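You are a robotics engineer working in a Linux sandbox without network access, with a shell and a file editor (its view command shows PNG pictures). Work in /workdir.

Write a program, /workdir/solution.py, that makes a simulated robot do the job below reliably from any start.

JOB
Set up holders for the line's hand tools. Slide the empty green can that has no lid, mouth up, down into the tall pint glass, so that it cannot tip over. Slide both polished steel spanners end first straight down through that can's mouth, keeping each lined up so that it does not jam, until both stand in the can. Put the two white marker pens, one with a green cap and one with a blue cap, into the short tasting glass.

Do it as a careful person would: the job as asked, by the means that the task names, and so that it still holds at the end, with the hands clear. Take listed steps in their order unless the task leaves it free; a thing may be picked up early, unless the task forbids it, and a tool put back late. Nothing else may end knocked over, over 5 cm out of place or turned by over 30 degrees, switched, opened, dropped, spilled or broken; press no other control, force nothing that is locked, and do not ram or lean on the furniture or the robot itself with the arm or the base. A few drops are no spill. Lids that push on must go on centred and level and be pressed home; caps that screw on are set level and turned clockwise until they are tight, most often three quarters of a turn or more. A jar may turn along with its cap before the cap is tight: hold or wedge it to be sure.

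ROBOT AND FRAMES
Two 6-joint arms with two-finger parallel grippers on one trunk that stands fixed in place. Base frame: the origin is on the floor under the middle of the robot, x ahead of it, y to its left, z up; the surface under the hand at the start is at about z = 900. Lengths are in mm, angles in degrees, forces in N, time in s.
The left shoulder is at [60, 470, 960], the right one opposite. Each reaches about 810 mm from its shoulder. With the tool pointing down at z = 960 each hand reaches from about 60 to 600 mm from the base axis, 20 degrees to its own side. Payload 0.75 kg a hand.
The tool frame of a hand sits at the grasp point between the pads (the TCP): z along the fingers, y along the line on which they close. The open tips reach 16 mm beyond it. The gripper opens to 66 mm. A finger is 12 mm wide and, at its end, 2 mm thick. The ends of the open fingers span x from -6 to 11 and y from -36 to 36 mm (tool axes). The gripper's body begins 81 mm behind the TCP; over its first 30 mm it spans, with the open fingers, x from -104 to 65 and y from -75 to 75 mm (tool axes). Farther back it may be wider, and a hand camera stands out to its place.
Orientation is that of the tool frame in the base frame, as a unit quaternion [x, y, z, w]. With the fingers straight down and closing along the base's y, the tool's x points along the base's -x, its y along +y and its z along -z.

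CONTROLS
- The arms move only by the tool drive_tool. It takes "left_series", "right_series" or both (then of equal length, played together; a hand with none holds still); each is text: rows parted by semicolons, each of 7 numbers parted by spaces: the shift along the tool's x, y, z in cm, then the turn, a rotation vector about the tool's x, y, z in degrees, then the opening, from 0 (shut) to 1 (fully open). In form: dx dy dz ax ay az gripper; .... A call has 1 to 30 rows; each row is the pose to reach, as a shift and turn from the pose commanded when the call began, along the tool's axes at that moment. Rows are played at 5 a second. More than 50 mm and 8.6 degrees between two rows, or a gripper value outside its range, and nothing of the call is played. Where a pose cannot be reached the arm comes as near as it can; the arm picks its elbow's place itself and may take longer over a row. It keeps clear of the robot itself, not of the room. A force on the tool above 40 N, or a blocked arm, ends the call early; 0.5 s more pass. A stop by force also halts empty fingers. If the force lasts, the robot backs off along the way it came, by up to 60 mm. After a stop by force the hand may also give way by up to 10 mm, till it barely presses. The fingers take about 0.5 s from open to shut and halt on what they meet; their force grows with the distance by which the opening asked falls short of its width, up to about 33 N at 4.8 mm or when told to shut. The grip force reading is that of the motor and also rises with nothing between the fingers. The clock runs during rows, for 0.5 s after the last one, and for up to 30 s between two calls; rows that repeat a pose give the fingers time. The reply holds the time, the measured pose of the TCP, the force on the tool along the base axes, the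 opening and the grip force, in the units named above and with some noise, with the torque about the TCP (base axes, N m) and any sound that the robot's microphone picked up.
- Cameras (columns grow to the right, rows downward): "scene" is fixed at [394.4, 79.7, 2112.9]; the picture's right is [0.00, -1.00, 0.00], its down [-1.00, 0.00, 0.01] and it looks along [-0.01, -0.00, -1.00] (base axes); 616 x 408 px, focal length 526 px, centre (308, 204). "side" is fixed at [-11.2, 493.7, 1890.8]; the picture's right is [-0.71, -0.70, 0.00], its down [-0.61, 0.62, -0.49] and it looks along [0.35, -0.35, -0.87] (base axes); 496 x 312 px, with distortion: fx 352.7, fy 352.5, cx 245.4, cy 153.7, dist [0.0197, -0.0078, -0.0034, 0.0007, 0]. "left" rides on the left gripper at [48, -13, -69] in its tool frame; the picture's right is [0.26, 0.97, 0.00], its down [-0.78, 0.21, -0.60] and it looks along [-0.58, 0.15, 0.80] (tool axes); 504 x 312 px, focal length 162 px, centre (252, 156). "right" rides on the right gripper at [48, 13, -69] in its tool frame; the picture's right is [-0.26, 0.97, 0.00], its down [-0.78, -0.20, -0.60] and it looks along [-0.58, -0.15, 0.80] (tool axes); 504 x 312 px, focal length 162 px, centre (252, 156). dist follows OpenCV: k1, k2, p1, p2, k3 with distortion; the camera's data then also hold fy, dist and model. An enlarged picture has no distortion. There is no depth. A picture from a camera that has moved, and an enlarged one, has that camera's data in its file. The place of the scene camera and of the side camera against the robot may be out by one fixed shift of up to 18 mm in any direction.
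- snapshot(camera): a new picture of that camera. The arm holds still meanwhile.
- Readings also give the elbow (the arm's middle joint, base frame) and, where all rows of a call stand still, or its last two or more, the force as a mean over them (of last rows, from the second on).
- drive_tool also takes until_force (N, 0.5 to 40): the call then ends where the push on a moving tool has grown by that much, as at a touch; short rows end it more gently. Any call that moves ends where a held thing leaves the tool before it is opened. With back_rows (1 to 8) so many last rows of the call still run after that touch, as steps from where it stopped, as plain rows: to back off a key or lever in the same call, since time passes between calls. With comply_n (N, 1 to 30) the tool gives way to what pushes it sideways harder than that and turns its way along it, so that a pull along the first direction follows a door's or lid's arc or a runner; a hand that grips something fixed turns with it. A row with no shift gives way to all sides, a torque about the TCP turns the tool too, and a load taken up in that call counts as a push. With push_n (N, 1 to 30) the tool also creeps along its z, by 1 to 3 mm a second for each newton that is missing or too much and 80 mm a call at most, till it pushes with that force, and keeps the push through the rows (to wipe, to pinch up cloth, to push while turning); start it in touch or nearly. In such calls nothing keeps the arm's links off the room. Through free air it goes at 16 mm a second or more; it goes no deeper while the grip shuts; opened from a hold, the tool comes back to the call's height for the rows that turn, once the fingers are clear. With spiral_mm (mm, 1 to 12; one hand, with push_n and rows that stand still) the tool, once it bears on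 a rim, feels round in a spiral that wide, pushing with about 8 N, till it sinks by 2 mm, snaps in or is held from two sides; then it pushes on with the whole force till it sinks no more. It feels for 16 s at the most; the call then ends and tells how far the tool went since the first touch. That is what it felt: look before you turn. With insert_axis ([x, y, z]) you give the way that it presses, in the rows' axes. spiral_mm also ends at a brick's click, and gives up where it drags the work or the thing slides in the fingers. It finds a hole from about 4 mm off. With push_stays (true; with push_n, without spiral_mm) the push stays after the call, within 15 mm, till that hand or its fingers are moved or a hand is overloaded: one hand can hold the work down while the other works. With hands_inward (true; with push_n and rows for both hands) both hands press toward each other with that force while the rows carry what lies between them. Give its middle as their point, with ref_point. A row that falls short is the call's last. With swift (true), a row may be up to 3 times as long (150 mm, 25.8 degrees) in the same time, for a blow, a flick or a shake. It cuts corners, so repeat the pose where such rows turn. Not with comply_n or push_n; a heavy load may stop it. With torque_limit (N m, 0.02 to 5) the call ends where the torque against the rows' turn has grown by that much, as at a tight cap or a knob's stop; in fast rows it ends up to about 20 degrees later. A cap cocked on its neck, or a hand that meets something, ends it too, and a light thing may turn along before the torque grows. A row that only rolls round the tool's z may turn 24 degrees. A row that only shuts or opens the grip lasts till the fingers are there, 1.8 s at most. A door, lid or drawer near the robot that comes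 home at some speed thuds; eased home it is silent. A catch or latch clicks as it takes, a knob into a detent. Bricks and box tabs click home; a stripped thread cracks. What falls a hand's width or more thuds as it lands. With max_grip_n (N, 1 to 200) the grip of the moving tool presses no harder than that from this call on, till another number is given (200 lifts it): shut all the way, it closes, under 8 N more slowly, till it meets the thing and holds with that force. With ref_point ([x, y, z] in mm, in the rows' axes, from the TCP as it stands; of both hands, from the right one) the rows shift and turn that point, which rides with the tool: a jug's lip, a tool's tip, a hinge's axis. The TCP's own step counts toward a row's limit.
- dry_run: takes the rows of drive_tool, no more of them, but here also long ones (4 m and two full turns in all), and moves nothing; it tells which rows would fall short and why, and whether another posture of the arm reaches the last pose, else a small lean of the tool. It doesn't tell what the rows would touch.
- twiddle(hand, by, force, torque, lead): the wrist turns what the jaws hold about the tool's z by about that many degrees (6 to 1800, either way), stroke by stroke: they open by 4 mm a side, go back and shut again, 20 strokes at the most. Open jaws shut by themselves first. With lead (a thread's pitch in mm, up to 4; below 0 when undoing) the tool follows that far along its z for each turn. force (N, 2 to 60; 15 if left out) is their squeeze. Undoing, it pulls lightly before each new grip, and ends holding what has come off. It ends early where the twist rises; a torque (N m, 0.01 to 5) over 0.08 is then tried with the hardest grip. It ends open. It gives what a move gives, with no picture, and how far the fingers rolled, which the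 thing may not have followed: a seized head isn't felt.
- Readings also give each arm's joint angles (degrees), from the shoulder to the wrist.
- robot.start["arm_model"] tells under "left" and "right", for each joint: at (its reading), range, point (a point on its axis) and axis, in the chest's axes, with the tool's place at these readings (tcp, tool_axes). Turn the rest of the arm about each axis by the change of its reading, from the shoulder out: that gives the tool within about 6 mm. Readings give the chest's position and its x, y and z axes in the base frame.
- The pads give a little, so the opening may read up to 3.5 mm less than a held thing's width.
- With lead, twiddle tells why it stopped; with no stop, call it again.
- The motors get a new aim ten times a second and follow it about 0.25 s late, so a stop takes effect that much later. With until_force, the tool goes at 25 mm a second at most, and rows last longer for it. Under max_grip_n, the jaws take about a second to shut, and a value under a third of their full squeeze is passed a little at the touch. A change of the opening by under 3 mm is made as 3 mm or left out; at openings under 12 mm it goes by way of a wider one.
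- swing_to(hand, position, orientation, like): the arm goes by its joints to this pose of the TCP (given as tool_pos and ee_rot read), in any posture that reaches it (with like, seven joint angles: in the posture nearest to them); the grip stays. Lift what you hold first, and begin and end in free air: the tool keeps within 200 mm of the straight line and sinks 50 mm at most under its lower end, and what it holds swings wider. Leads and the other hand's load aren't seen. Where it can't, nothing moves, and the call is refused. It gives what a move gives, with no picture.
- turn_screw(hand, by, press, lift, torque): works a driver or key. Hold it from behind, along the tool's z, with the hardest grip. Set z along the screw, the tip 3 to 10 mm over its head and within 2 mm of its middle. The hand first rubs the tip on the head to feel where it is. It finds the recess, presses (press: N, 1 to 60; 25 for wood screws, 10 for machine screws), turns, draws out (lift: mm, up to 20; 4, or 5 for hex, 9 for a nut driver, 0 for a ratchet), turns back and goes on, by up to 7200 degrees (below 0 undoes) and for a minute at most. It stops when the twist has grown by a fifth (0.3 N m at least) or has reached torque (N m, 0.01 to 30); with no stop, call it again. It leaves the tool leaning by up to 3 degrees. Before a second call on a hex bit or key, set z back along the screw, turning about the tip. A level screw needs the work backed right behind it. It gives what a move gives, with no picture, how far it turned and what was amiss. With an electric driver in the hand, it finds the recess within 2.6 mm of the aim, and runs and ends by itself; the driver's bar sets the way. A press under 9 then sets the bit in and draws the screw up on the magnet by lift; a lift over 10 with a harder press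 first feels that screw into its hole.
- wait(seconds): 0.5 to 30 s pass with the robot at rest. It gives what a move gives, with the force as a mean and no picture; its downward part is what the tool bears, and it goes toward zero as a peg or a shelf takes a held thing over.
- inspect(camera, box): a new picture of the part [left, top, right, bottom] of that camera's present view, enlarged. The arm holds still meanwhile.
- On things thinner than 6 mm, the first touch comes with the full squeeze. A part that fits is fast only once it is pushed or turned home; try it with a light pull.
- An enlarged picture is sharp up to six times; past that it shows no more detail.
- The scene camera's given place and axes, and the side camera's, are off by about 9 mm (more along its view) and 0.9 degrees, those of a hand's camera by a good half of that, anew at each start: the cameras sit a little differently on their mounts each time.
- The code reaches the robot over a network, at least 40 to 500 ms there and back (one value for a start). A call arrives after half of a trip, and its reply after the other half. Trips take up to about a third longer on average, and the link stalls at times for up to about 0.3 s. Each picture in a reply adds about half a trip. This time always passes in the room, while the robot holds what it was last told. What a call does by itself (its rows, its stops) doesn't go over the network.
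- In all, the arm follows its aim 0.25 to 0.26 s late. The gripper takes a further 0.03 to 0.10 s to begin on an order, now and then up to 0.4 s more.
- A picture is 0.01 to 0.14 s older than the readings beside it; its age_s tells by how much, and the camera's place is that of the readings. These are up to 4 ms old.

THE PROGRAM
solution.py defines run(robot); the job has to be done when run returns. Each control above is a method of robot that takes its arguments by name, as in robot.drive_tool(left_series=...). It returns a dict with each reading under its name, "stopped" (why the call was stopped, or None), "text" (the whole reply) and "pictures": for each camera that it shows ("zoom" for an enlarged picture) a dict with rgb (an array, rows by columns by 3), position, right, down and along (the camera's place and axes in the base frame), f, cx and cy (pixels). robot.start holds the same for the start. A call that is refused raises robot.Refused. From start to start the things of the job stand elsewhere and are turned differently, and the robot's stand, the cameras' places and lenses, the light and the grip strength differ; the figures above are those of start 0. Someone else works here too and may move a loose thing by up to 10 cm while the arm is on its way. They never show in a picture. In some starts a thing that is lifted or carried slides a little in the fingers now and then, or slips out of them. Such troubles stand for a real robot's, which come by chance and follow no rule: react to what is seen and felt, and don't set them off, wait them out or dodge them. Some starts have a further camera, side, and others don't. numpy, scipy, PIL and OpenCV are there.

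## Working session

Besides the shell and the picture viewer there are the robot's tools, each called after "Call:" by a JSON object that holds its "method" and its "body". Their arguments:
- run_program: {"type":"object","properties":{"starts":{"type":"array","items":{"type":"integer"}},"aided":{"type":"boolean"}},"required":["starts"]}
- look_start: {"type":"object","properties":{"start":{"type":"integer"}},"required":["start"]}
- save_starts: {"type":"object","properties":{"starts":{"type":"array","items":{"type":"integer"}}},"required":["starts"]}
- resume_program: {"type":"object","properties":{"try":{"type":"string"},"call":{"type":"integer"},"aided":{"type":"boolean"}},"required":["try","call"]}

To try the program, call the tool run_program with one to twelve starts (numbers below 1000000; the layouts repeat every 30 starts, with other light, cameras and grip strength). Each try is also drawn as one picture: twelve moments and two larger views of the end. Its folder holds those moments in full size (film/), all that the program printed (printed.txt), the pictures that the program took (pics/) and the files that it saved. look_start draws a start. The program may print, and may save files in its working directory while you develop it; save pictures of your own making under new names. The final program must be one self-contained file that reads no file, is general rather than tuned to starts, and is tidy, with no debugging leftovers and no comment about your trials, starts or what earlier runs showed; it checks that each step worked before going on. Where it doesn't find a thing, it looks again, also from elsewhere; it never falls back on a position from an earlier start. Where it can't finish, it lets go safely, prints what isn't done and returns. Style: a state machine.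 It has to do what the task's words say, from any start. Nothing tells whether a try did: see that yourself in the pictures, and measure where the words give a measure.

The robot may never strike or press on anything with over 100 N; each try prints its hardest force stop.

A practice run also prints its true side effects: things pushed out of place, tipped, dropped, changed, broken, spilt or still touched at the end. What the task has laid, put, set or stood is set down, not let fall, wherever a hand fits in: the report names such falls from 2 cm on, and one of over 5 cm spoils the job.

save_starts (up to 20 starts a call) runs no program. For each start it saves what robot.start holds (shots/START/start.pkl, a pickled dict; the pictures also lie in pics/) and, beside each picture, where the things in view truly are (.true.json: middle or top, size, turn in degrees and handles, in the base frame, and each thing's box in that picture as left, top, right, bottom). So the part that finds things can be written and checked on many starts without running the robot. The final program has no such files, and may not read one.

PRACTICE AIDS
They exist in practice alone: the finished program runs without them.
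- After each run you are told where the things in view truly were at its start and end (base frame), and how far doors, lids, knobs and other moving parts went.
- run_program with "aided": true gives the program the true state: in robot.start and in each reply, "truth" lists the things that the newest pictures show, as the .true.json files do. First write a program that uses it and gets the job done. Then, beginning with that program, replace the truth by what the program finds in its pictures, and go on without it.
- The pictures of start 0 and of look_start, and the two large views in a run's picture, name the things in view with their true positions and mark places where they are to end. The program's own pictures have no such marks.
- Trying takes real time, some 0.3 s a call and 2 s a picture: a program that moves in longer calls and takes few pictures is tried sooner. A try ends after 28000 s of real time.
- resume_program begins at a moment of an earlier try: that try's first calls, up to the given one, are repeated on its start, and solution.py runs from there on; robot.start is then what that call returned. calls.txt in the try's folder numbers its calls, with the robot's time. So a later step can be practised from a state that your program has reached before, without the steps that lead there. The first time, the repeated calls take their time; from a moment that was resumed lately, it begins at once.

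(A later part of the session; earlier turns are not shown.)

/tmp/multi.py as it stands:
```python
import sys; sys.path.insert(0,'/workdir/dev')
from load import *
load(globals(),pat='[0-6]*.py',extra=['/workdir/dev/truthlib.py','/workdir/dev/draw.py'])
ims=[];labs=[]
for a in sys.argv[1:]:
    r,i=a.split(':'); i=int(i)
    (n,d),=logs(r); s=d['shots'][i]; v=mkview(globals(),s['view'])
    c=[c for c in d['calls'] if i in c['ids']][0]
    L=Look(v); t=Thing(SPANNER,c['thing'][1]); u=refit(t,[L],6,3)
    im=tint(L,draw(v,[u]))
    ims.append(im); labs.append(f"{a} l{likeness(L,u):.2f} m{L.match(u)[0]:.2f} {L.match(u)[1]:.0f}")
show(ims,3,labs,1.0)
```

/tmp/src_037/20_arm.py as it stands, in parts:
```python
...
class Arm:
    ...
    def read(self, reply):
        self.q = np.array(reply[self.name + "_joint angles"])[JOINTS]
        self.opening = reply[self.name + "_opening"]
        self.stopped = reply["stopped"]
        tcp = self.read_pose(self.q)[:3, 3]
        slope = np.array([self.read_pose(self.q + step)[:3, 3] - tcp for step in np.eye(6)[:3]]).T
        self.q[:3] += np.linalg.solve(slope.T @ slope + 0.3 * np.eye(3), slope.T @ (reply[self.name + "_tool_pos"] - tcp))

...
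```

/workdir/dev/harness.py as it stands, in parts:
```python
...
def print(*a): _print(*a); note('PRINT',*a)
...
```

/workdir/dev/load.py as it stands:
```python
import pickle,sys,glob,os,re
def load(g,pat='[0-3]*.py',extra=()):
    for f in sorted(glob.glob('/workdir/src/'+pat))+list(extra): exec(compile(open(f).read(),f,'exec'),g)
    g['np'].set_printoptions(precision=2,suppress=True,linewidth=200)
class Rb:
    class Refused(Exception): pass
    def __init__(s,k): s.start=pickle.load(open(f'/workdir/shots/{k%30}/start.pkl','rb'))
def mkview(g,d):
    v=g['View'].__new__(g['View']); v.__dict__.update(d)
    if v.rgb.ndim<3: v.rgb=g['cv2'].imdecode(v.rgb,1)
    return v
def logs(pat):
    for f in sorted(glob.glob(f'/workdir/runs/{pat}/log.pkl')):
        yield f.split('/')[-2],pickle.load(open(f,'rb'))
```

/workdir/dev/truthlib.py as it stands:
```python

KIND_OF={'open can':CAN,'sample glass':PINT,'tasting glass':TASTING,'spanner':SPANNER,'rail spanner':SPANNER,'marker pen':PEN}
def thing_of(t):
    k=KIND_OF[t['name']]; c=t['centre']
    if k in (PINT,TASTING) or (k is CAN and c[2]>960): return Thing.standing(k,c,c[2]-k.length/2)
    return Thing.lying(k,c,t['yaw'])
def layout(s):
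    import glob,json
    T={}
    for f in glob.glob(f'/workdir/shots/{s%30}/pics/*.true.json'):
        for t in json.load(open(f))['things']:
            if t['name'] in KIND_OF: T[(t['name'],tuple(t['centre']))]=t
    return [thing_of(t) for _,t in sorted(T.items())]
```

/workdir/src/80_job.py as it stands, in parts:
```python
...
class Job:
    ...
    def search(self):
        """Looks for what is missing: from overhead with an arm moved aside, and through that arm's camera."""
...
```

```bash
cd /workdir; sed -n 76,100p runs/037_start118/log.txt | cut -c1-330; cat dev/harness.py | head -150
```

```text
 253  423.4 VERIFY 
 264  429.7    nested true-est [ 0.1  3.1 -0.8] tilt 1 lean 1.2
 264  429.7    search 50 [('tas', 0.72), ('pen', 0.64), ('pen', 0.56), ('pin', 0.52), ('spa', 0.55), ('can', 0.38)] missing []
 264  429.7 SURVEY 
 264  429.7 PEER 
 264  429.7 CHOOSE spanner left top 1 pitch 98 cost 2.0 down 8
 267  446.0    sight [51] spa m[0.45] d[ 0.8 -2.2  0. ] a3 true-est [-0.9  4.9 -0.5] tilt 1
 274  456.6    sight [52] spa m[0.37] d[-1.1  3.1  0. ] a3 true-est [ 0.2  1.8 -0.5] tilt 1
 277  461.9 APPROACH miss [-2.8  0.1 -4.9] op 49.6 F [-8.8, 13.6, -6.3]
 278  464.4 PRINT grasp: the fingers shut to 0 mm, which is no good grip on the spanner
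 278  464.4 GRASP miss [-3.   1.2 -6.3] op 0.0 F [2.9, -4.7, 0.7]
 283  473.0 RECOVER 
 294  478.7    nested true-est [ 0.   3.  -0.8] tilt 1 lean 1.3
 294  478.7    search 53 [('tas', 0.73), ('pen', 0.64), ('pen', 0.56), ('pin', 0.56), ('spa', 0.55), ('can', 0.38)] missing []
 294  478.7 SURVEY 
 294  478.7 PEER 
 294  478.7 CHOOSE spanner right top -1 pitch 106 cost 1.5 down 16
 298  499.4    sight [54] spa m[0.44] d[-0.7  0.7  0. ] a1 true-est [ 0.7  2.1 -0.5] tilt 1
 306  511.1    sight [55] spa m[0.48] d[0. 0. 0.] a0 true-est [ 0.7  2.1 -0.5] tilt 1
 311  519.3 APPROACH miss [-1.4  0.8 -0.2] op 40.0 F [-5.0, -6.7, -5.2]
 313  524.5 GRASP miss [-1.9  0.9  0.7] op 18.0 F [0.8, -1.1, -4.4]
 318  531.5    sight [56, 57] can m[0.37, 0.39] d[ 0.4  0.4 -1.2] a0 true-est [-0.3  2.5  0.3] tilt 1
 318  531.5    nested true-est [-0.2  2.8  0.3] tilt 1 lean 1.1
 322  551.7 CARRY yaw 31 lane [-10.8   2.    0. ] drop 8 cost 1.5 wrist 20 look -88
 326  553.9    sight_held [58, 59, 60, 61] spa m[0.65, 0.33, 0.45, 0.36] d[13.4 12.4  2.2] a15 true-est [ 0.6  1.9 -0.6] tilt 107


# ---- development harness
import pickle,time,traceback
np.set_printoptions(precision=1,suppress=True,linewidth=200)
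SHOTS=[]; LOG=[]; MORE=dict(log=LOG); NOW=dict(state='')
class Spy:
    def __init__(s,robot):
        s.r=robot; s.start=robot.start; s.Refused=robot.Refused; s.truth=robot.start.get('truth'); s.last=robot.start; s.n=0
    def __getattr__(s,name):
        def call(**k):
            r=getattr(s.r,name)(**k); s.n+=1
            if r.get('truth'): s.truth=r['truth']
            if 'clock' in r: s.last=r
            if r.get('stopped'): note('STOP',name,r['stopped'])
            for line in r.get('text','').split('\n'):
                if 'sound' in line or 'heard' in line: note('SOUND',line[:120])
            return r
        return call
def note(*a): LOG.append(f"{NOW['robot'].n:4d} {NOW['robot'].last['clock']:6.1f} "+' '.join(str(x) for x in a))
def start_key(robot): return tuple(round(float(x),1) for x in robot.start['pictures']['scene']['position'])
def shot_of(view):
    for i,s in enumerate(SHOTS):
        if s['id'] is view.rgb: return i
    d={k:v for k,v in view.__dict__.items()}; d['rgb']=cv2.imencode('.png',view.rgb)[1]
    SHOTS.append(dict(label=NOW['state'],view=d,id=view.rgb,truth=NOW['robot'].truth,n=NOW['robot'].n,drawn=[])); return len(SHOTS)-1
def true_near(thing):
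    ts=[t for t in NOW['robot'].truth or [] if KIND_OF.get(t['name']) is thing.kind]
    t=min(ts,key=lambda t:np.linalg.norm(t['centre']-thing.centre),default=None)
    return '' if t is None else f"true-est {t['centre']-thing.centre} tilt {t.get('tilt')}"
CALLS=[]; MORE['calls']=CALLS
def watch(name,vi):
    f=globals()[name]
    def g(*a,**k):
        r=f(*a,**k); views=a[vi] if isinstance(a[vi],list) else [a[vi]]; ids=[shot_of(v) for v in views]
        res=[t for t in (r if isinstance(r,list) else [r]) if t is not None]
        pack=lambda t:(t.kind.name,t.frame)
        hiding=a[2] if len(a)>2 and name=="sight" else ()
        for i in ids: SHOTS[i]['drawn']+= [pack(t) for t in res]
        CALLS.append(dict(name=name,ids=ids,thing=pack(a[0]) if isinstance(a[0],Thing) else None,res=[pack(t) for t in res],hiding=[pack(t) for t in hiding],arg=a[1] if name=='sight_held' else a[3] if name=='sight' and len(a)>3 else None,state=NOW['state']))
        if NOW['state']!='SURVEY' or not res:
          note('  ',name,ids,*[f"{t.kind.name[:3]} m{[round(float(Look(v,hiding).match(t)[0]),2) for v in views]}"+(f" d{t.centre-a[0].centre} a{angle_between(t.axis,a[0].axis):.0f}" if name[:5]=='sight' else f" top{t.top-a[0].end()}" if name[-3:]=='_in' else '')+' '+true_near(t) for t in res] or ['NONE '+(a[0].kind.name if isinstance(a[0],Thing) else '')])
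        return r
    globals()[name]=g
watch('sight',1); watch('sight_held',2); watch('pens_in',1)
_es=end_shade
def end_shade(look,can,sign):
    r=_es(look,can,sign)
    if NOW['state']=='PEER': i=shot_of(look.view); SHOTS[i]['drawn']=[('can',can.frame)]; note('   end_shade',i,sign,r)
    return r
_gl=glints_in
def glints_in(can,view):
    r=_gl(can,view); note('   glints_in',len(r)); return r
_pp=Job.plan_put
def _p(self,like=None):
    r=_pp(self,like)
    if like and r: note('   off',[((self.hold.thing.moved(w).foot-self.held.foot)@turn(UP,r.yaw)).round() for w in r.way[:2]],f'cost {r.cost:.1f} drop {r.drop}')
    return r
Job.plan_put=_p
_search=Bench.search
_confirm=Bench.confirm
def _c(self,thing,*a,**k):
    r=_confirm(self,thing,*a,**k)
    if r and r in self.inside(CAN): note('   nested',true_near(r),'lean',round(angle_between(r.axis,UP),1))
    return r
Bench.confirm=_c
def _s(self,view,kinds):
    _search(self,view,kinds); i=shot_of(view); SHOTS[i]['drawn']=[(t.kind.name,t.frame) for t in self.things]; L=Look(view)
    note('   search',i,[(t.kind.name[:3],round(float(likeness(L,t)),2)) for t in self.free],'missing',[k.name for k in self.missing()])
Bench.search=_s
_glide=Arm.glide
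def _g(self,*a,**k):
    _glide(self,*a,**k)
    if NOW['state']=='INSERT': NOW.setdefault('lags',[]).append(round(float(self.miss(NOW['job'].hold.foot)[2])))
Arm.glide=_g
_print=print
def print(*a): _print(*a); note('PRINT',*a)
def run(robot):
    robot=NOW['robot']=Spy(robot); resumed=not robot.start['pictures']
    if resumed:
        for p in RESUME['pictures'].values(): p['rgb']=np.zeros(p['rgb'],np.uint8)
        robot.start=RESUME
    job=NOW['job']=Job(robot); state=State.CALIBRATE; MORE['truth0']=robot.truth; t0=time.time()
    e=KNOWN_CAL.get(start_key(robot))
    if e:
        job.cameras.errors=np.array(e[0]); job.calibrated=True; state=State.SURVEY
        for a,x in zip(job.arms,e[1:]): a.errors=np.array(x)
    if resumed:
        for a in job.arms: a.take_stock()
    try:
        while state is not State.DONE:
            NOW['state']=state.name; old=state
            state=HOOK(job,state) if 'HOOK' in globals() else job.step(state)
            if old is State.CALIBRATE: MORE.update(err=[job.cameras.errors]+[a.errors for a in job.arms],key=start_key(robot))
            a=job.worker; x=''
            if old is State.CHOOSE and job.pick: x=f"{job.thing.kind.name} {a.name} top {job.pick.hold.top} pitch {180-angle_between(job.pick.hold.up,UP):.0f} cost {job.pick.cost:.1f} down {angle_between(job.pick.way[2][:3,2],-UP):.0f}"+('' if job.detour is None else f' detour {job.thing.moved(job.detour).centre}')
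            if old in (State.APPROACH,State.GRASP): x=f"miss {a.miss(TIP)} op {a.opening} F {robot.last[a.name+'_ft_force']}"
            if old in (State.CARRY,State.ALIGN) and job.put: x=f"yaw {job.put.yaw:.0f} lane {job.put.lane@turn(UP,job.put.yaw)} drop {job.put.drop} cost {job.put.cost:.1f} wrist {a.q[4]:.0f} look {wrap(job.lookouts[-1]-job.put.yaw) if job.lookouts else 0:.0f}"
            if old is State.INSERT: x=f"lags {NOW.pop('lags',[])} op {a.opening} miss {a.miss()}"
            note(old.name,x)
    except Exception:
        _print(traceback.format_exc()[-900:]); note(traceback.format_exc())
    finally:
        MORE['truth1']=robot.truth; _print(f"clock {robot.last['clock']:.0f} real {time.time()-t0:.0f}")
        for s in SHOTS: s.pop('id')
        pickle.dump(dict(shots=SHOTS,**MORE),open('log.pkl','wb')); open('log.txt','w').write('\n'.join(LOG)+'\n')
```

```bash
cd /workdir; cat src/40_things.py src/60_planner.py
```

```text
# -------------------------------------------------------- things and hands

@dataclass(frozen=True, eq=False)
class Kind:
    name: str
    length: float
    radius: float
    bore: float = 0.0       # radius of a holder's mouth
    floor: float = 0.0      # how high over a holder's foot its contents come to rest


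CAN = Kind("can", 154.0, 33.0, bore=26.5, floor=4.0)
PINT = Kind("pint glass", 150.0, 43.5, bore=39.0, floor=47.0)
TASTING = Kind("tasting glass", 92.0, 39.0, bore=36.0, floor=12.0)
SPANNER = Kind("spanner", 174.0, 15.0)
PEN = Kind("pen", 135.0, 9.0)
HOLDER_FOR = {CAN: PINT, SPANNER: CAN, PEN: TASTING}    # in the order of the job
COUNT = {PINT: 1, TASTING: 1, CAN: 1, SPANNER: 2, PEN: 2}
LYING_HEIGHT = {CAN: 33.0, SPANNER: 4.5, PEN: 9.0}
RING_HEAD, OPEN_HEAD = (-76.5, 0.0), (73.3, 1.6)    # middles of a spanner's heads


def axes_along(axis, across):
    """Axes with x along one direction and z as near as can be to another."""
    y = unit(np.cross(across, axis))
    return np.column_stack([axis, y, np.cross(axis, y)])


class Thing:
    """A thing at a pose. Its x axis points to its mouth, its cap or its open jaw."""

    def __init__(self, kind, frame, colour=None):
        self.kind, self.frame, self.colour = kind, frame, colour

    @classmethod
    def standing(cls, kind, xy, foot=TABLE):
        return cls(kind, pose([xy[0], xy[1], foot + kind.length / 2], axes_along(UP, EX)))

    @classmethod
    def lying(cls, kind, xy, yaw):
        return cls(kind, pose([xy[0], xy[1], TABLE + LYING_HEIGHT[kind]], turn(UP, yaw)))

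    @property
    def centre(self):
        return self.frame[:3, 3]

    @property
    def axis(self):
        return self.frame[:3, 0]

    @property
    def upright(self):
        return abs(self.axis[2]) > 0.7

    def end(self, sign=1):
        return self.centre + sign * self.kind.length / 2 * self.axis

    def moved(self, frame):
        """The same thing, carried along by a change of frame."""
        return Thing(self.kind, frame @ self.frame, self.colour)

    @property
    def foot(self):
        return self.end(-math.copysign(1, self.axis[2]))

    @property
    def top(self):
        return self.end(math.copysign(1, self.axis[2]))

    def holds(self, thing):
        """Whether a thing's foot is well down in this holder."""
        height, *aside = place(inverse(self.frame), thing.foot)
        return height < self.kind.length / 2 - 35 and math.hypot(*aside) < self.kind.bore + 3 and thing.upright

    def half_width(self, along):
        if self.kind is SPANNER:
            return np.interp(along, [-70, -62, 50, 66], [10.6, 7, 8, 15.5])
        return np.full_like(along, self.kind.radius)

    def distance(self, points):
        """How far points lie outside the bar, rod or tube that holds the thing."""
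        x, y, z = np.moveaxis((points - self.centre) @ self.frame[:3, :3], -1, 0)
        if self.kind is SPANNER:
            gaps = [np.abs(y) - self.half_width(x), np.abs(z) - LYING_HEIGHT[SPANNER]]
        else:
            gaps = [np.maximum(np.hypot(y, z) - self.kind.radius, (self.kind.bore or -99) - np.hypot(y, z))]
        gaps = np.array(gaps + [np.abs(x) - self.kind.length / 2])
        return np.linalg.norm(np.maximum(gaps, 0), axis=0) + np.minimum(gaps.max(0), 0)

    def skin(self):
        along, angle = np.meshgrid(np.linspace(-0.5, 0.5, 9) * self.kind.length, np.arange(8) * math.pi / 4)
        thickness = LYING_HEIGHT.get(self.kind, self.kind.radius)
        points = np.dstack([along, self.half_width(along) * np.cos(angle), thickness * np.sin(angle)])
        return place(self.frame, points.reshape(-1, 3))

    def around(self, margin):
        return np.vstack([self.skin() + margin * corner for corner in CUBE])


TIP_Z, TIP_EDGES, EDGE_SLOPES = 15.5, (-2.5, 7.5), (-0.445, 0.21)
TIP = np.array([np.mean(TIP_EDGES), 0.0, TIP_Z])
HAND_BODY = np.array([(x, y, z) for xs, ys, zs in [
    ((-32, 32), (-75, -38, 0, 38, 75), (-75, -111)),        # rail
    ((32, 65), (-25, 25), (-66, -105)),                     # camera
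    ((-70, -104), (-25, 25), (-81,)),                       # camera bracket
    ((-124, -70), (-25, 25), (-125,)),
    ((-35, 35), (-35, 35), (-150, -200))] for x in xs for y in ys for z in zs], float)


def finger_points(opening):
    """Points on the edges of both fingers, in the tool's frame."""
    back = np.array([0, 4, 8, 13, 18, 23, 28, 34, 40, 47, 55, 65, 75.0])
    return np.concatenate([np.column_stack([edge + slope * back, side * (opening / 2 + thick + flare * back), TIP_Z - back])
                           for edge, slope in zip(TIP_EDGES, EDGE_SLOPES) for side in (-1, 1)
                           for thick, flare in ((0, 0.08), (2.5, 0.3))])


def arm_points(arm, q, tool_points):
    """Points of the forearm and of a set that rides with the tool, at a posture."""
    elbow, wrist, tool = arm.links(q + arm.errors[:6])
    forearm = wrist + np.outer([0.2, 0.45, 0.7], elbow - wrist) - 35 * UP
    return place(arm.mount(arm.errors), np.vstack([place(tool, tool_points), forearm]))


def arm_screens(arm):
    """Point clouds whose hulls cover the arm as it stands; the first two are the fingers."""
    elbow, wrist, _ = arm.links(arm.q + arm.errors[:6])
    fingers = np.vstack([finger_points(arm.opening + 2) + [2, 1, 1] * corner for corner in CUBE])
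    hand = [fingers[fingers[:, 1] * side > 0] for side in (-1, 1)] + [HAND_BODY[:20], HAND_BODY[20:28], HAND_BODY[28:]]
    links = [np.vstack([a + 35 * CUBE, b + 35 * CUBE]) for a, b in ((wrist, elbow), (elbow, arm.shoulder))]
    return [place(arm.pose, part) for part in hand] + [place(arm.mount(arm.errors), link) for link in links]


def riders(hold=None):
    """Points that ride with the tool: the hand, the open fingers and what they hold."""
    return np.vstack([HAND_BODY, finger_points(66)[::4]] + ([hold.thing.skin()] if hold else []))


class Hold:
    """How a thing sits in the fingers; top is the sign of the end that is to be uppermost."""

    def __init__(self, thing, tool, top):
        self.thing, self.top = thing.moved(inverse(tool)), top
        self.foot, self.up = self.thing.end(-top), top * self.thing.axis

    def swung_feet(self):
        """Where the foot gets to if the thing swings down in the fingers by its own weight."""
        return np.array([TIP + turn(unit(np.cross(UP, self.up)), angle) @ (self.foot - TIP) for angle in (20, 40)])

    def tool_pose(self, foot, up, yaw):
        """The pose that stands the thing on a point, along a direction, with the fingers heading yaw."""
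        axes = axes_along(up, heading(yaw)) @ axes_along(self.up, UP).T
        return pose(foot - axes @ self.foot, axes)


# ---------------------------------------------------------------- planning

@dataclass(frozen=True)
class Handling:
    """How a kind of thing is gripped and which way it takes into its holder."""
    grips: dict         # by the end that is to be on top
    force: float
    mass: float
    stance: tuple = (0, 0)  # of the first in its holder: how far its foot is set aside, and its lean to that side
    lanes: tuple = ()       # how far from the holder's axis the second may go down
    spread: float = 0.0     # how much farther out its foot goes on the way


@dataclass(frozen=True)
class Grip:
    spot: tuple         # on the thing
    widths: tuple       # between these the opening shows a good grip
    before: float       # the opening before the grip
    after: float        # the opening that lets the thing go beside another


HANDLING = {
    CAN: Handling({1: Grip((42, 0, 0), (54, 64.5), 66, 66)}, 4.5, 0.02),
    SPANNER: Handling({-1: Grip((-74.5, 0, 0), (16, 22), 40, 33), 1: Grip((71.5, 1.6, 0), (25, 32), 50, 44)},
                      200, 0.08, (-3, 8.5), (6, 11), 8),
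    PEN: Handling({top: Grip((46 * top, 0, 0), (13, 21), 38, 32) for top in (-1, 1)}, 20, 0.02, (7, 11), (13, 19)),
}
HOVER, ABOVE, ENTRY = 65.0, 32.0, 8.0
EASY, HARD = 12.0, 35.0     # costs of a transfer


@dataclass
class Pick:
    cost: float
    way: list               # poses: hover, near, grasp
    lift: np.ndarray        # pose
    width: float
    hold: Hold
    arm: Arm = None
    hover: np.ndarray = None    # posture

    def moved(self, frame):
        return replace(self, way=[frame @ at for at in self.way], lift=frame @ self.lift)


@dataclass
class Put:
    yaw: float
    lane: np.ndarray        # offset from the holder's axis
    width: float            # the opening that lets the thing go
    way: list = None        # poses: above, entry, half way, end
    path: list = None       # postures along it
    drop: float = 0.0       # what the thing then lacks of the floor
    cost: float = 0.0


def straddle(spot, axes, width, clear, most=math.inf):
    """The pose of fingers round a spot, with their tips that clear of the bench; and how far past the spot the tips are."""
    tips = np.array([(x, y * (width / 2 + 2.5), TIP_Z) for x in TIP_EDGES for y in (-1, 1)]) - TIP
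    depth = min(most, (spot[2] - TABLE - clear + (tips @ axes[2]).min()) / -axes[2, 2])
    return pose(spot - axes @ (TIP - depth * UP), axes), depth


def rod_picks(thing, inward):
    """Ways to take a lying spanner or pen from above, near one of its ends."""
    rolls = (0, -8, 8, -16, 16) if thing.kind is PEN else (0,)
    for top, flip, tilt, roll, skew in itertools.product((-1, 1), (0, 180), range(-32, 41, 8), rolls, (0, -8, 8)):
        grip = HANDLING[thing.kind].grips[top]
        spot = place(thing.frame, grip.spot)
        yaw = bearing(-top * thing.axis) + skew
        axes = turn(heading(yaw), roll) @ tool_axes(yaw, tilt, 180 + flip)
        width = grip.before - 7 * (abs(roll) > 10)
        grasp, _ = straddle(spot, axes, width, 1.0 if thing.kind is PEN else -2.0)
        hold = Hold(thing.moved(pose(spot, turn(UP, skew)) @ pose(-spot)), grasp, top)
        cost = flip / 120 + (tilt / 24) ** 2 + (roll / 10) ** 2 + abs(skew) / 5
        for back in (0, 30):
            hover = shifted(grasp, HOVER * UP + back * inward)
            yield Pick(cost + back / 60, [hover, shifted(grasp, 20 * UP), grasp], hover, width, hold)


def lying_can_picks(can, inward):
    """Ways to take a lying can from above, where the bench backs it while the fingertips pass."""
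    for under, flip, tilt, roll in itertools.product((28, 77, 120), (0, 180), range(-56, 57, 8), (0, -12, 12, -22, 22, -32, 32)):
        yaw = bearing(-can.axis)
        axes = turn(can.axis, roll) @ tool_axes(yaw, tilt, 180 + flip)
        grasp, depth = straddle(can.end() - under * can.axis, axes, 66, 3.0, 24)
        near = shifted(grasp, (depth + 25) * (turn(can.axis, roll) @ UP))
        lift = shifted(grasp, HOVER * UP + 30 * inward)
        cost = abs(under - 28) / 50 + flip / 120 + (tilt / 24) ** 2 + (roll / 12) ** 2
        yield Pick(cost, [shifted(near, 35 * UP + 20 * inward), near, grasp], lift, 66.0, Hold(can, grasp, 1))


def standing_can_picks(can, inward):
    """Ways to take a standing can by its body. The gap is wide enough only deep in the fingers, so they come over its top."""
    for off, side, pitch in itertools.product(range(-45, 46, 15), (1, 0), (74, 82, 90, 98)):
        front = heading(bearing(-inward) + off)
        axes = tool_axes(bearing(front), pitch, 0 if side else 180)
        edge = axes @ [-EDGE_SLOPES[side], 0, 1]
        corner = can.end() - 35 * UP + 31 * edge / (edge @ front)
        grasp = pose(corner - axes @ [TIP_EDGES[side], 0, TIP_Z], axes)
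        near = shifted(grasp, 48 * UP)
        cost = abs(off) / 30 + (1 - side) * 2 + ((pitch - 86) / 10) ** 2
        yield Pick(cost, [shifted(near, -85 * front), near, grasp], shifted(grasp, HOVER * UP), 66.0, Hold(can, grasp, 1))


class Planner:
    """Chooses grips, ways into holders, places to watch from and routes."""

    def __init__(self, arms, bench):
        self.arms, self.bench = arms, bench
        self.blocked_lanes = []                     # where the thing in hand has met something on its way down
        self.failed_grips = collections.Counter()   # by kind and end

    def clearance(self, points, ignore=()):
        near = [thing.distance(points).min() for thing in self.bench.things if thing not in ignore]
        return min(near + [points[:, 2].min() - TABLE])

    def rate(self, pick, arm, thing):
        """Fills in how an arm does a pick and what that adds to its cost; tells whether it can."""
        hover, near, grasp = pick.way
        q = arm.posture(grasp)
        back = q is not None and arm.through(q, [near, hover], 40)
        up = back and arm.through(q, [pick.lift], 40)
        if not up:
            return False
        fingers = np.vstack([place(at, finger_points(pick.width)) for at in np.linspace(near, grasp, 6)])
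        room = min([other.distance(fingers).min() for other in self.bench.things if other is not thing] + [99])
        points = np.vstack([arm_points(arm, p, HAND_BODY) for p in [q] + back + up])
        space = self.clearance(np.vstack([points, place(hover, finger_points(66))]))
        pick.arm, pick.hover = arm, back[-1]
        pick.cost += (1.5 * max(arm.strain(q), arm.strain(back[0])) + 0.3 * arm.strain(pick.hover)
                      + max(0, (12 - room) / 4) ** 2 + max(0, (25 - space) / 10) ** 2 + self.bench.risk(points)
                      + self.failed_grips[thing.kind, pick.hold.top] ** 2)
        return room > 3 and space > 7

    def picks(self, thing):
        """The picks that one arm or the other can do, the cheapest first."""
        ways = rod_picks if thing.kind is not CAN else standing_can_picks if thing.upright else lying_can_picks
        waiting = [(pick, arm) for arm in self.arms for pick in ways(thing, heading(bearing(arm.shoulder - thing.centre)))]
        rated = []
        for pick, arm in sorted(waiting, key=lambda entry: entry[0].cost):
            while rated and rated[0].cost <= pick.cost:
                yield rated.pop(0)
            if self.rate(pick, arm, thing):
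                bisect.insort(rated, pick, key=lambda pick: pick.cost)
        yield from rated

    def lane(self, hold, holder, inside, yaw):
        """The offset from a holder's axis at which a held thing best passes the rim and what stands in it."""
        handling, floor = HANDLING[hold.thing.kind], holder.kind.length - holder.kind.floor
        tool = hold.tool_pose(holder.end(), holder.axis, yaw)
        skin = hold.thing.moved(tool).skin()
        foot = skin[(skin - holder.end()) @ holder.axis < 5]
        fingers = place(tool, finger_points(handling.grips[hold.top].after)) - floor * holder.axis
        swept = np.vstack([fingers] + [foot - depth * holder.axis for depth in np.linspace(-30, floor, 14)])
        leeway = 0.06 * np.maximum(holder.end()[2] - swept[:, 2], 0)    # deep down a touch does no harm
        lanes = np.array([reach * heading(way) for reach in handling.lanes for way in range(0, 360, 20)])
        room = np.min([(thing.distance(swept + lanes[:, None]) + leeway).min(1) for thing in inside], axis=0)
        rim = holder.kind.bore - 2 - np.linalg.norm(foot + lanes[:, None] - holder.end(), axis=2).max(1)
        tried = sum(8 * (np.linalg.norm(lanes - lane, axis=1) < 9) for lane in self.blocked_lanes)
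        return lanes[np.argmax(np.minimum(room, rim) + 0.2 * room - tried)]

    def way_in(self, arm, hold, holder, inside, put, tilt):
        """A put with the poses that take a held thing from above a holder down to its floor, or None."""
        kind, handling = hold.thing.kind, HANDLING[hold.thing.kind]
        inward = heading(bearing(arm.shoulder - holder.centre))
        side = unit(put.lane) if inside else heading(put.yaw + (90 * arm.side if kind is PEN else 0))

        def station(depth, aside=0.0, lean=0.0, tilt=0.0):
            up = unit(holder.axis + side * math.tan(math.radians(lean)) + inward * math.tan(math.radians(tilt)))
            return hold.tool_pose(holder.end() - depth * holder.axis + put.lane + aside * side, up, put.yaw)

        floor = holder.kind.length - holder.kind.floor
        aside, lean = handling.stance
        if inside:
            widest = np.linalg.norm((hold.thing.moved(station(0)).skin() - holder.end())[:, :2], axis=1).max()
            aside = np.clip(holder.kind.bore + 3 - widest, 0, handling.spread)
            lean = -math.degrees(aside / floor)
        dip = kind.radius * math.sin(math.radians(tilt))
        over = max([ABOVE] + [thing.top[2] - holder.end()[2] + 22 for thing in inside])
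        way = [station(-over - dip, tilt=1.3 * tilt), station(-ENTRY - dip, tilt=tilt), station(0.45 * floor, aside / 2, lean / 2)]
        fingers = np.vstack([finger_points(width) for width in np.linspace(handling.grips[hold.top].widths[0] + 2, put.width, 3)])
        for drop in range(0, 44, 2):
            end = station(floor - drop, aside, lean)
            points = place(end, fingers)
            if min(thing.distance(points).min() for thing in [holder, *inside]) > 3:
                return replace(put, way=way + [end], drop=drop)
        return None

    def put_for(self, arm, hold, holder, inside, like=None):
        """The best way for a held thing into a holder, or None; like is a put whose heading and lane are to stay."""
        radial = bearing(holder.centre - arm.shoulder)
        yaws = [like.yaw] if like else radial + np.array([0, -12, 12, -24, 24, -40, 40, -60, 60])
        best, after = None, HANDLING[hold.thing.kind].grips[hold.top].after
        for cost, yaw, tilt in sorted((abs(yaw - radial) / 25 + (tilt / 4) ** 2, yaw, tilt)
                                      for yaw in yaws for tilt in (0, 4, 8, 12, 17)):
            if best and cost >= best.cost:
                break
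            put = like or (Put(yaw, self.lane(hold, holder, inside, yaw), after) if inside else Put(yaw, np.zeros(3), max(after, 58)))
            put = self.way_in(arm, hold, holder, inside, put, tilt)
            q = arm.posture(put.way[0]) if put else None
            path = q is not None and arm.through(q, put.way[1:], 35)
            if not path:
                continue
            points = np.vstack([arm_points(arm, p, HAND_BODY) for p in path])
            space = self.clearance(points)
            cost += (put.drop / 8 + max(0, (put.drop - 8) / 2) ** 2 + max(map(arm.strain, path))
                     + 0.3 * arm.strain(q) + max(0, (25 - space) / 10) ** 2 + self.bench.risk(points))
            if space > 7 and (best is None or cost < best.cost):
                best = replace(put, path=[q] + path, cost=cost)
        return best

    def transfer(self, thing, holder, inside):
        """The best pick from which the thing can go straight into the holder, and its cost."""
        best, lowest, puts = None, math.inf, {}
        for pick in self.picks(thing):
            if pick.cost >= lowest:
                break
            key = (pick.arm.name, pick.hold.top, *np.round(pick.hold.up[[0, 2]], 1), round(np.linalg.norm(pick.hold.foot) / 30))
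            if key not in puts:
                puts[key] = self.put_for(pick.arm, pick.hold, holder, inside)
            if puts[key] and pick.cost + puts[key].cost < lowest:
                best, lowest = pick, pick.cost + puts[key].cost
        return best, lowest

    def relocation(self, thing, holder, inside):
        """A pick, and the change of frame that puts the thing where it has an easy transfer; or None twice."""
        picks = list(self.picks(thing))
        picks = [pick for arm in self.arms for pick in [pick for pick in picks if pick.arm is arm][:6]]
        shoulder = min((arm.shoulder for arm in self.arms), key=lambda shoulder: np.linalg.norm(shoulder - holder.centre))
        spots = [spot for spot in level_grid((340, -320), (560, 330), 40.0, thing.centre[2]).reshape(-1, 3)
                 if np.linalg.norm(spot - shoulder) < (680 if thing.upright else 520)]
        others = [other for other in self.bench.things if other is not thing]
        planner = Planner(self.arms, copy.copy(self.bench))

        def way_to(spot):
            for off in (0, -30, 30, -60, 60, -90, 90, -120, 120, -150, 150, 180):
                frame = pose(spot, turn(UP, bearing(shoulder - spot) + off - bearing(thing.axis))) @ pose(-thing.centre)
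                there = thing.moved(frame)
                if there.skin()[:, 0].min() > 300 and min(other.distance(there.skin()).min() for other in others) > 25:
                    planner.bench.free = [there if other is thing else other for other in self.bench.free]
                    for pick in sorted(picks, key=lambda pick: pick.cost):
                        if planner.rate(pick.moved(frame), pick.arm, there):
                            return planner.transfer(there, holder, inside)[1], pick, frame
            return math.inf, None, None

        best = (HARD, None, None)
        for spot in sorted(spots, key=lambda spot: np.linalg.norm(spot - thing.centre)):
            best = min(best, way_to(spot), key=lambda way: way[0])
            if best[0] < EASY:
                break
        return best[1:]

    def lookout(self, arm, target, headings, avoid, spare=()):
        """A posture from which a hand's camera sees a point from the side, near one of some headings."""
        radial = bearing(target - arm.shoulder)
        eye = (arm.camera @ nudge(arm.errors[12:]))[:3, 3]
        options = []
        for off, dip, distance, roll in itertools.product(range(-45, 46, 15), (12, 22, 32), range(240, 521, 40), (-90, 90)):
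            yaw = radial + off
            cost = distance / 50 + min(wrap(yaw - wanted) ** 2 for wanted in headings) / 400 + ((dip - 24) / 12) ** 2
            options.append((cost + sum(3 * (abs(wrap(yaw - used)) < 12) for used in spare), yaw, dip, distance, roll))
        best, lowest = arm.home, math.inf
        for cost, yaw, dip, distance, roll in sorted(options):
            if cost >= lowest:
                break
            sight = tool_axes(yaw, 90 - dip, roll)
            axes = sight @ turn(EY, 12)
            q = arm.posture(pose(target - distance * sight[:, 2] - axes @ eye, axes))
            if q is None:
                continue
            points = arm_points(arm, q, riders())
            line = target - np.outer(np.arange(90, distance, 20), sight[:, 2])
            gap = np.linalg.norm(points[:, None] - avoid, axis=2).min() if len(avoid) else 999
            total = cost + 0.3 * arm.strain(q) + self.bench.risk(points) + 5 * (self.clearance(line) < 25)
            if self.clearance(points) > 45 and gap > 90 and total < lowest:
                best, lowest = q, total
        return best

    def route(self, arm, goal, hold=None, avoid=()):
        """Postures by which an arm gets to a goal, lifted as far as it takes to keep well clear."""
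        riding = riders(hold)
        feet = hold.swung_feet() if hold and hold.thing.kind is SPANNER else None

        def leg(a, b):
            count = max(2, math.ceil(np.abs((b - a) / [3, 3, 3, 8, 6, 10]).max()))
            danger = 0.0
            for share in np.arange(1, count + 1) / count:
                q = a + (b - a) * share
                points = arm_points(arm, q, riding)
                space = self.clearance(points)
                if len(avoid):
                    space = min(space, np.linalg.norm(points[:, None] - avoid, axis=2).min() - 30)
                danger += max(0, (55 - space) / 25) ** 2 + 1000 * (space < 5) + self.bench.risk(points)
                if feet is not None:
                    danger += max(0, (30 - self.clearance(place(arm.pose_at(q), feet))) / 25) ** 2
            return danger

        lifts = [np.array([0, -back, bend, 0, 0, 0]) for back, bend in ((0, 0), (8, 0), (16, 0), (28, 0), (20, 12), (36, 18))]
        starts = [(leg(arm.q, arm.q + lift) if lift.any() else 0, arm.q + lift) for lift in lifts]
        ends = [(leg(goal + lift, goal) if lift.any() else 0, goal + lift) for lift in lifts]
        routes = [(up + leg(a, b) + down + (arm.q - a + goal - b)[1] / 16, [a, b, goal])
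                  for (up, a), (down, b) in itertools.product(starts, ends) if min(a[1], b[1]) > arm.limits[1, 0] + 5]
        danger, stops = min(routes, key=lambda route: route[0])
        if danger >= 1000:
            raise Trouble(f"no clear route for the {arm.name} arm")
        return [b for a, b in zip([arm.q] + stops, stops) if np.abs(b - a).max() > 0.01]
```

```bash
cd /workdir; python3 /tmp/multi.py 037_start118:21 037_start118:25 037_start118:51 037_start118:52 037_start118:54 037_start118:55; grep -h "APPROACH miss" runs/03[4-7]*/log.txt | awk '{print}' | grep -E "op (4|5|3[89])" | cut -c1-120 | awk '{ $1="";$2=""; print }' | sort -k6 | head -0; python3 - <<'E'
import re,glob,numpy as np
rows=[]
for f in sorted(glob.glob('/workdir/runs/03[4-7]*/log.txt')):
    L=open(f).read().split('\n'); ch=None
    for i,l in enumerate(L):
        if 'CHOOSE ' in l: ch=l
        if 'APPROACH miss' in l and ch and 'spanner' in ch:
            m=re.search(r'miss \[(.*?)\]',l); v=np.array(m.group(1).split(),float)
            g=[x for x in L[i+1:i+6] if 'GRASP miss' in x]
            if not g: continue
            gv=np.array(re.search(r'miss \[(.*?)\]',g[0]).group(1).split(),float); op=float(re.search(r'op (\S+)',g[0]).group(1))
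            rows.append((v[2],gv[2],op,f.split('/')[-2],ch.split('CHOOSE')[1],l.split('F')[-1]))
rows.sort()
for r in rows[:14]: print(r)
print(len(rows), np.percentile([r[0] for r in rows],[0,5,25,50,75,95,100]))
E
```

```text
(np.float64(-5.5), np.float64(-7.3), 17.9, '036_start109', ' spanner left top -1 pitch 74 cost 0.8 down 16', ' [-10.0, 5.9, -4.5]')
(np.float64(-4.9), np.float64(-6.3), 0.0, '037_start118', ' spanner left top 1 pitch 98 cost 2.0 down 8', ' [-8.8, 13.6, -6.3]')
(np.float64(-3.0), np.float64(-2.1), 18.1, '037_start128', ' spanner left top -1 pitch 74 cost 3.5 down 16', ' [-6.9, 8.2, -5.3]')
(np.float64(-2.6), np.float64(-3.8), 18.0, '037_start119', ' spanner left top -1 pitch 90 cost 0.0 down 0', ' [-9.3, 3.2, -5.9]')
(np.float64(-2.5), np.float64(-5.3), 18.0, '037_start117', ' spanner left top -1 pitch 90 cost 0.1 down 0', ' [-7.4, 8.5, -6.0]')
(np.float64(-2.2), np.float64(-3.0), 18.2, '034_start81', ' spanner left top -1 pitch 98 cost 0.2 down 8', ' [-8.4, 5.8, -6.1]')
(np.float64(-2.1), np.float64(-6.7), 17.9, '034_start88', ' spanner left top -1 pitch 106 cost 1.1 down 16', ' [-5.9, 3.7, -5.3]')
(np.float64(-2.1), np.float64(-3.5), 18.1, '035_start98', ' spanner left top -1 pitch 98 cost 0.1 down 8', ' [-4.8, 2.7, -5.5]')
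(np.float64(-2.1), np.float64(-3.0), 18.1, '037_start128', ' spanner left top -1 pitch 90 cost 1.6 down 0', ' [-8.8, 6.9, -6.4]')
(np.float64(-2.1), np.float64(22.2), 0.0, '034_start74', ' spanner left top -1 pitch 74 cost 0.4 down 16', ' [-5.2, 5.1, -5.6]')
(np.float64(-1.7), np.float64(-9.7), 17.9, '037_start115', ' spanner left top -1 pitch 90 cost 0.7 down 0', ' [-8.4, 5.0, -7.2]')
(np.float64(-1.7), np.float64(-4.2), 28.6, '037_start118', ' spanner left top 1 pitch 90 cost 0.0 down 0', ' [-6.6, 5.8, -6.6]')
(np.float64(-1.6), np.float64(20.2), 0.0, '037_start114', ' spanner left top -1 pitch 82 cost 0.1 down 8', ' [-3.7, 4.1, -6.3]')
(np.float64(-1.5), np.float64(-5.6), 0.0, '037_start124', ' spanner left top -1 pitch 90 cost 0.0 down 0', ' [-4.9, 1.5, -6.0]')
105 [-5.5  -2.18 -0.9  -0.3  -0.1   0.08  0.4 ]
```

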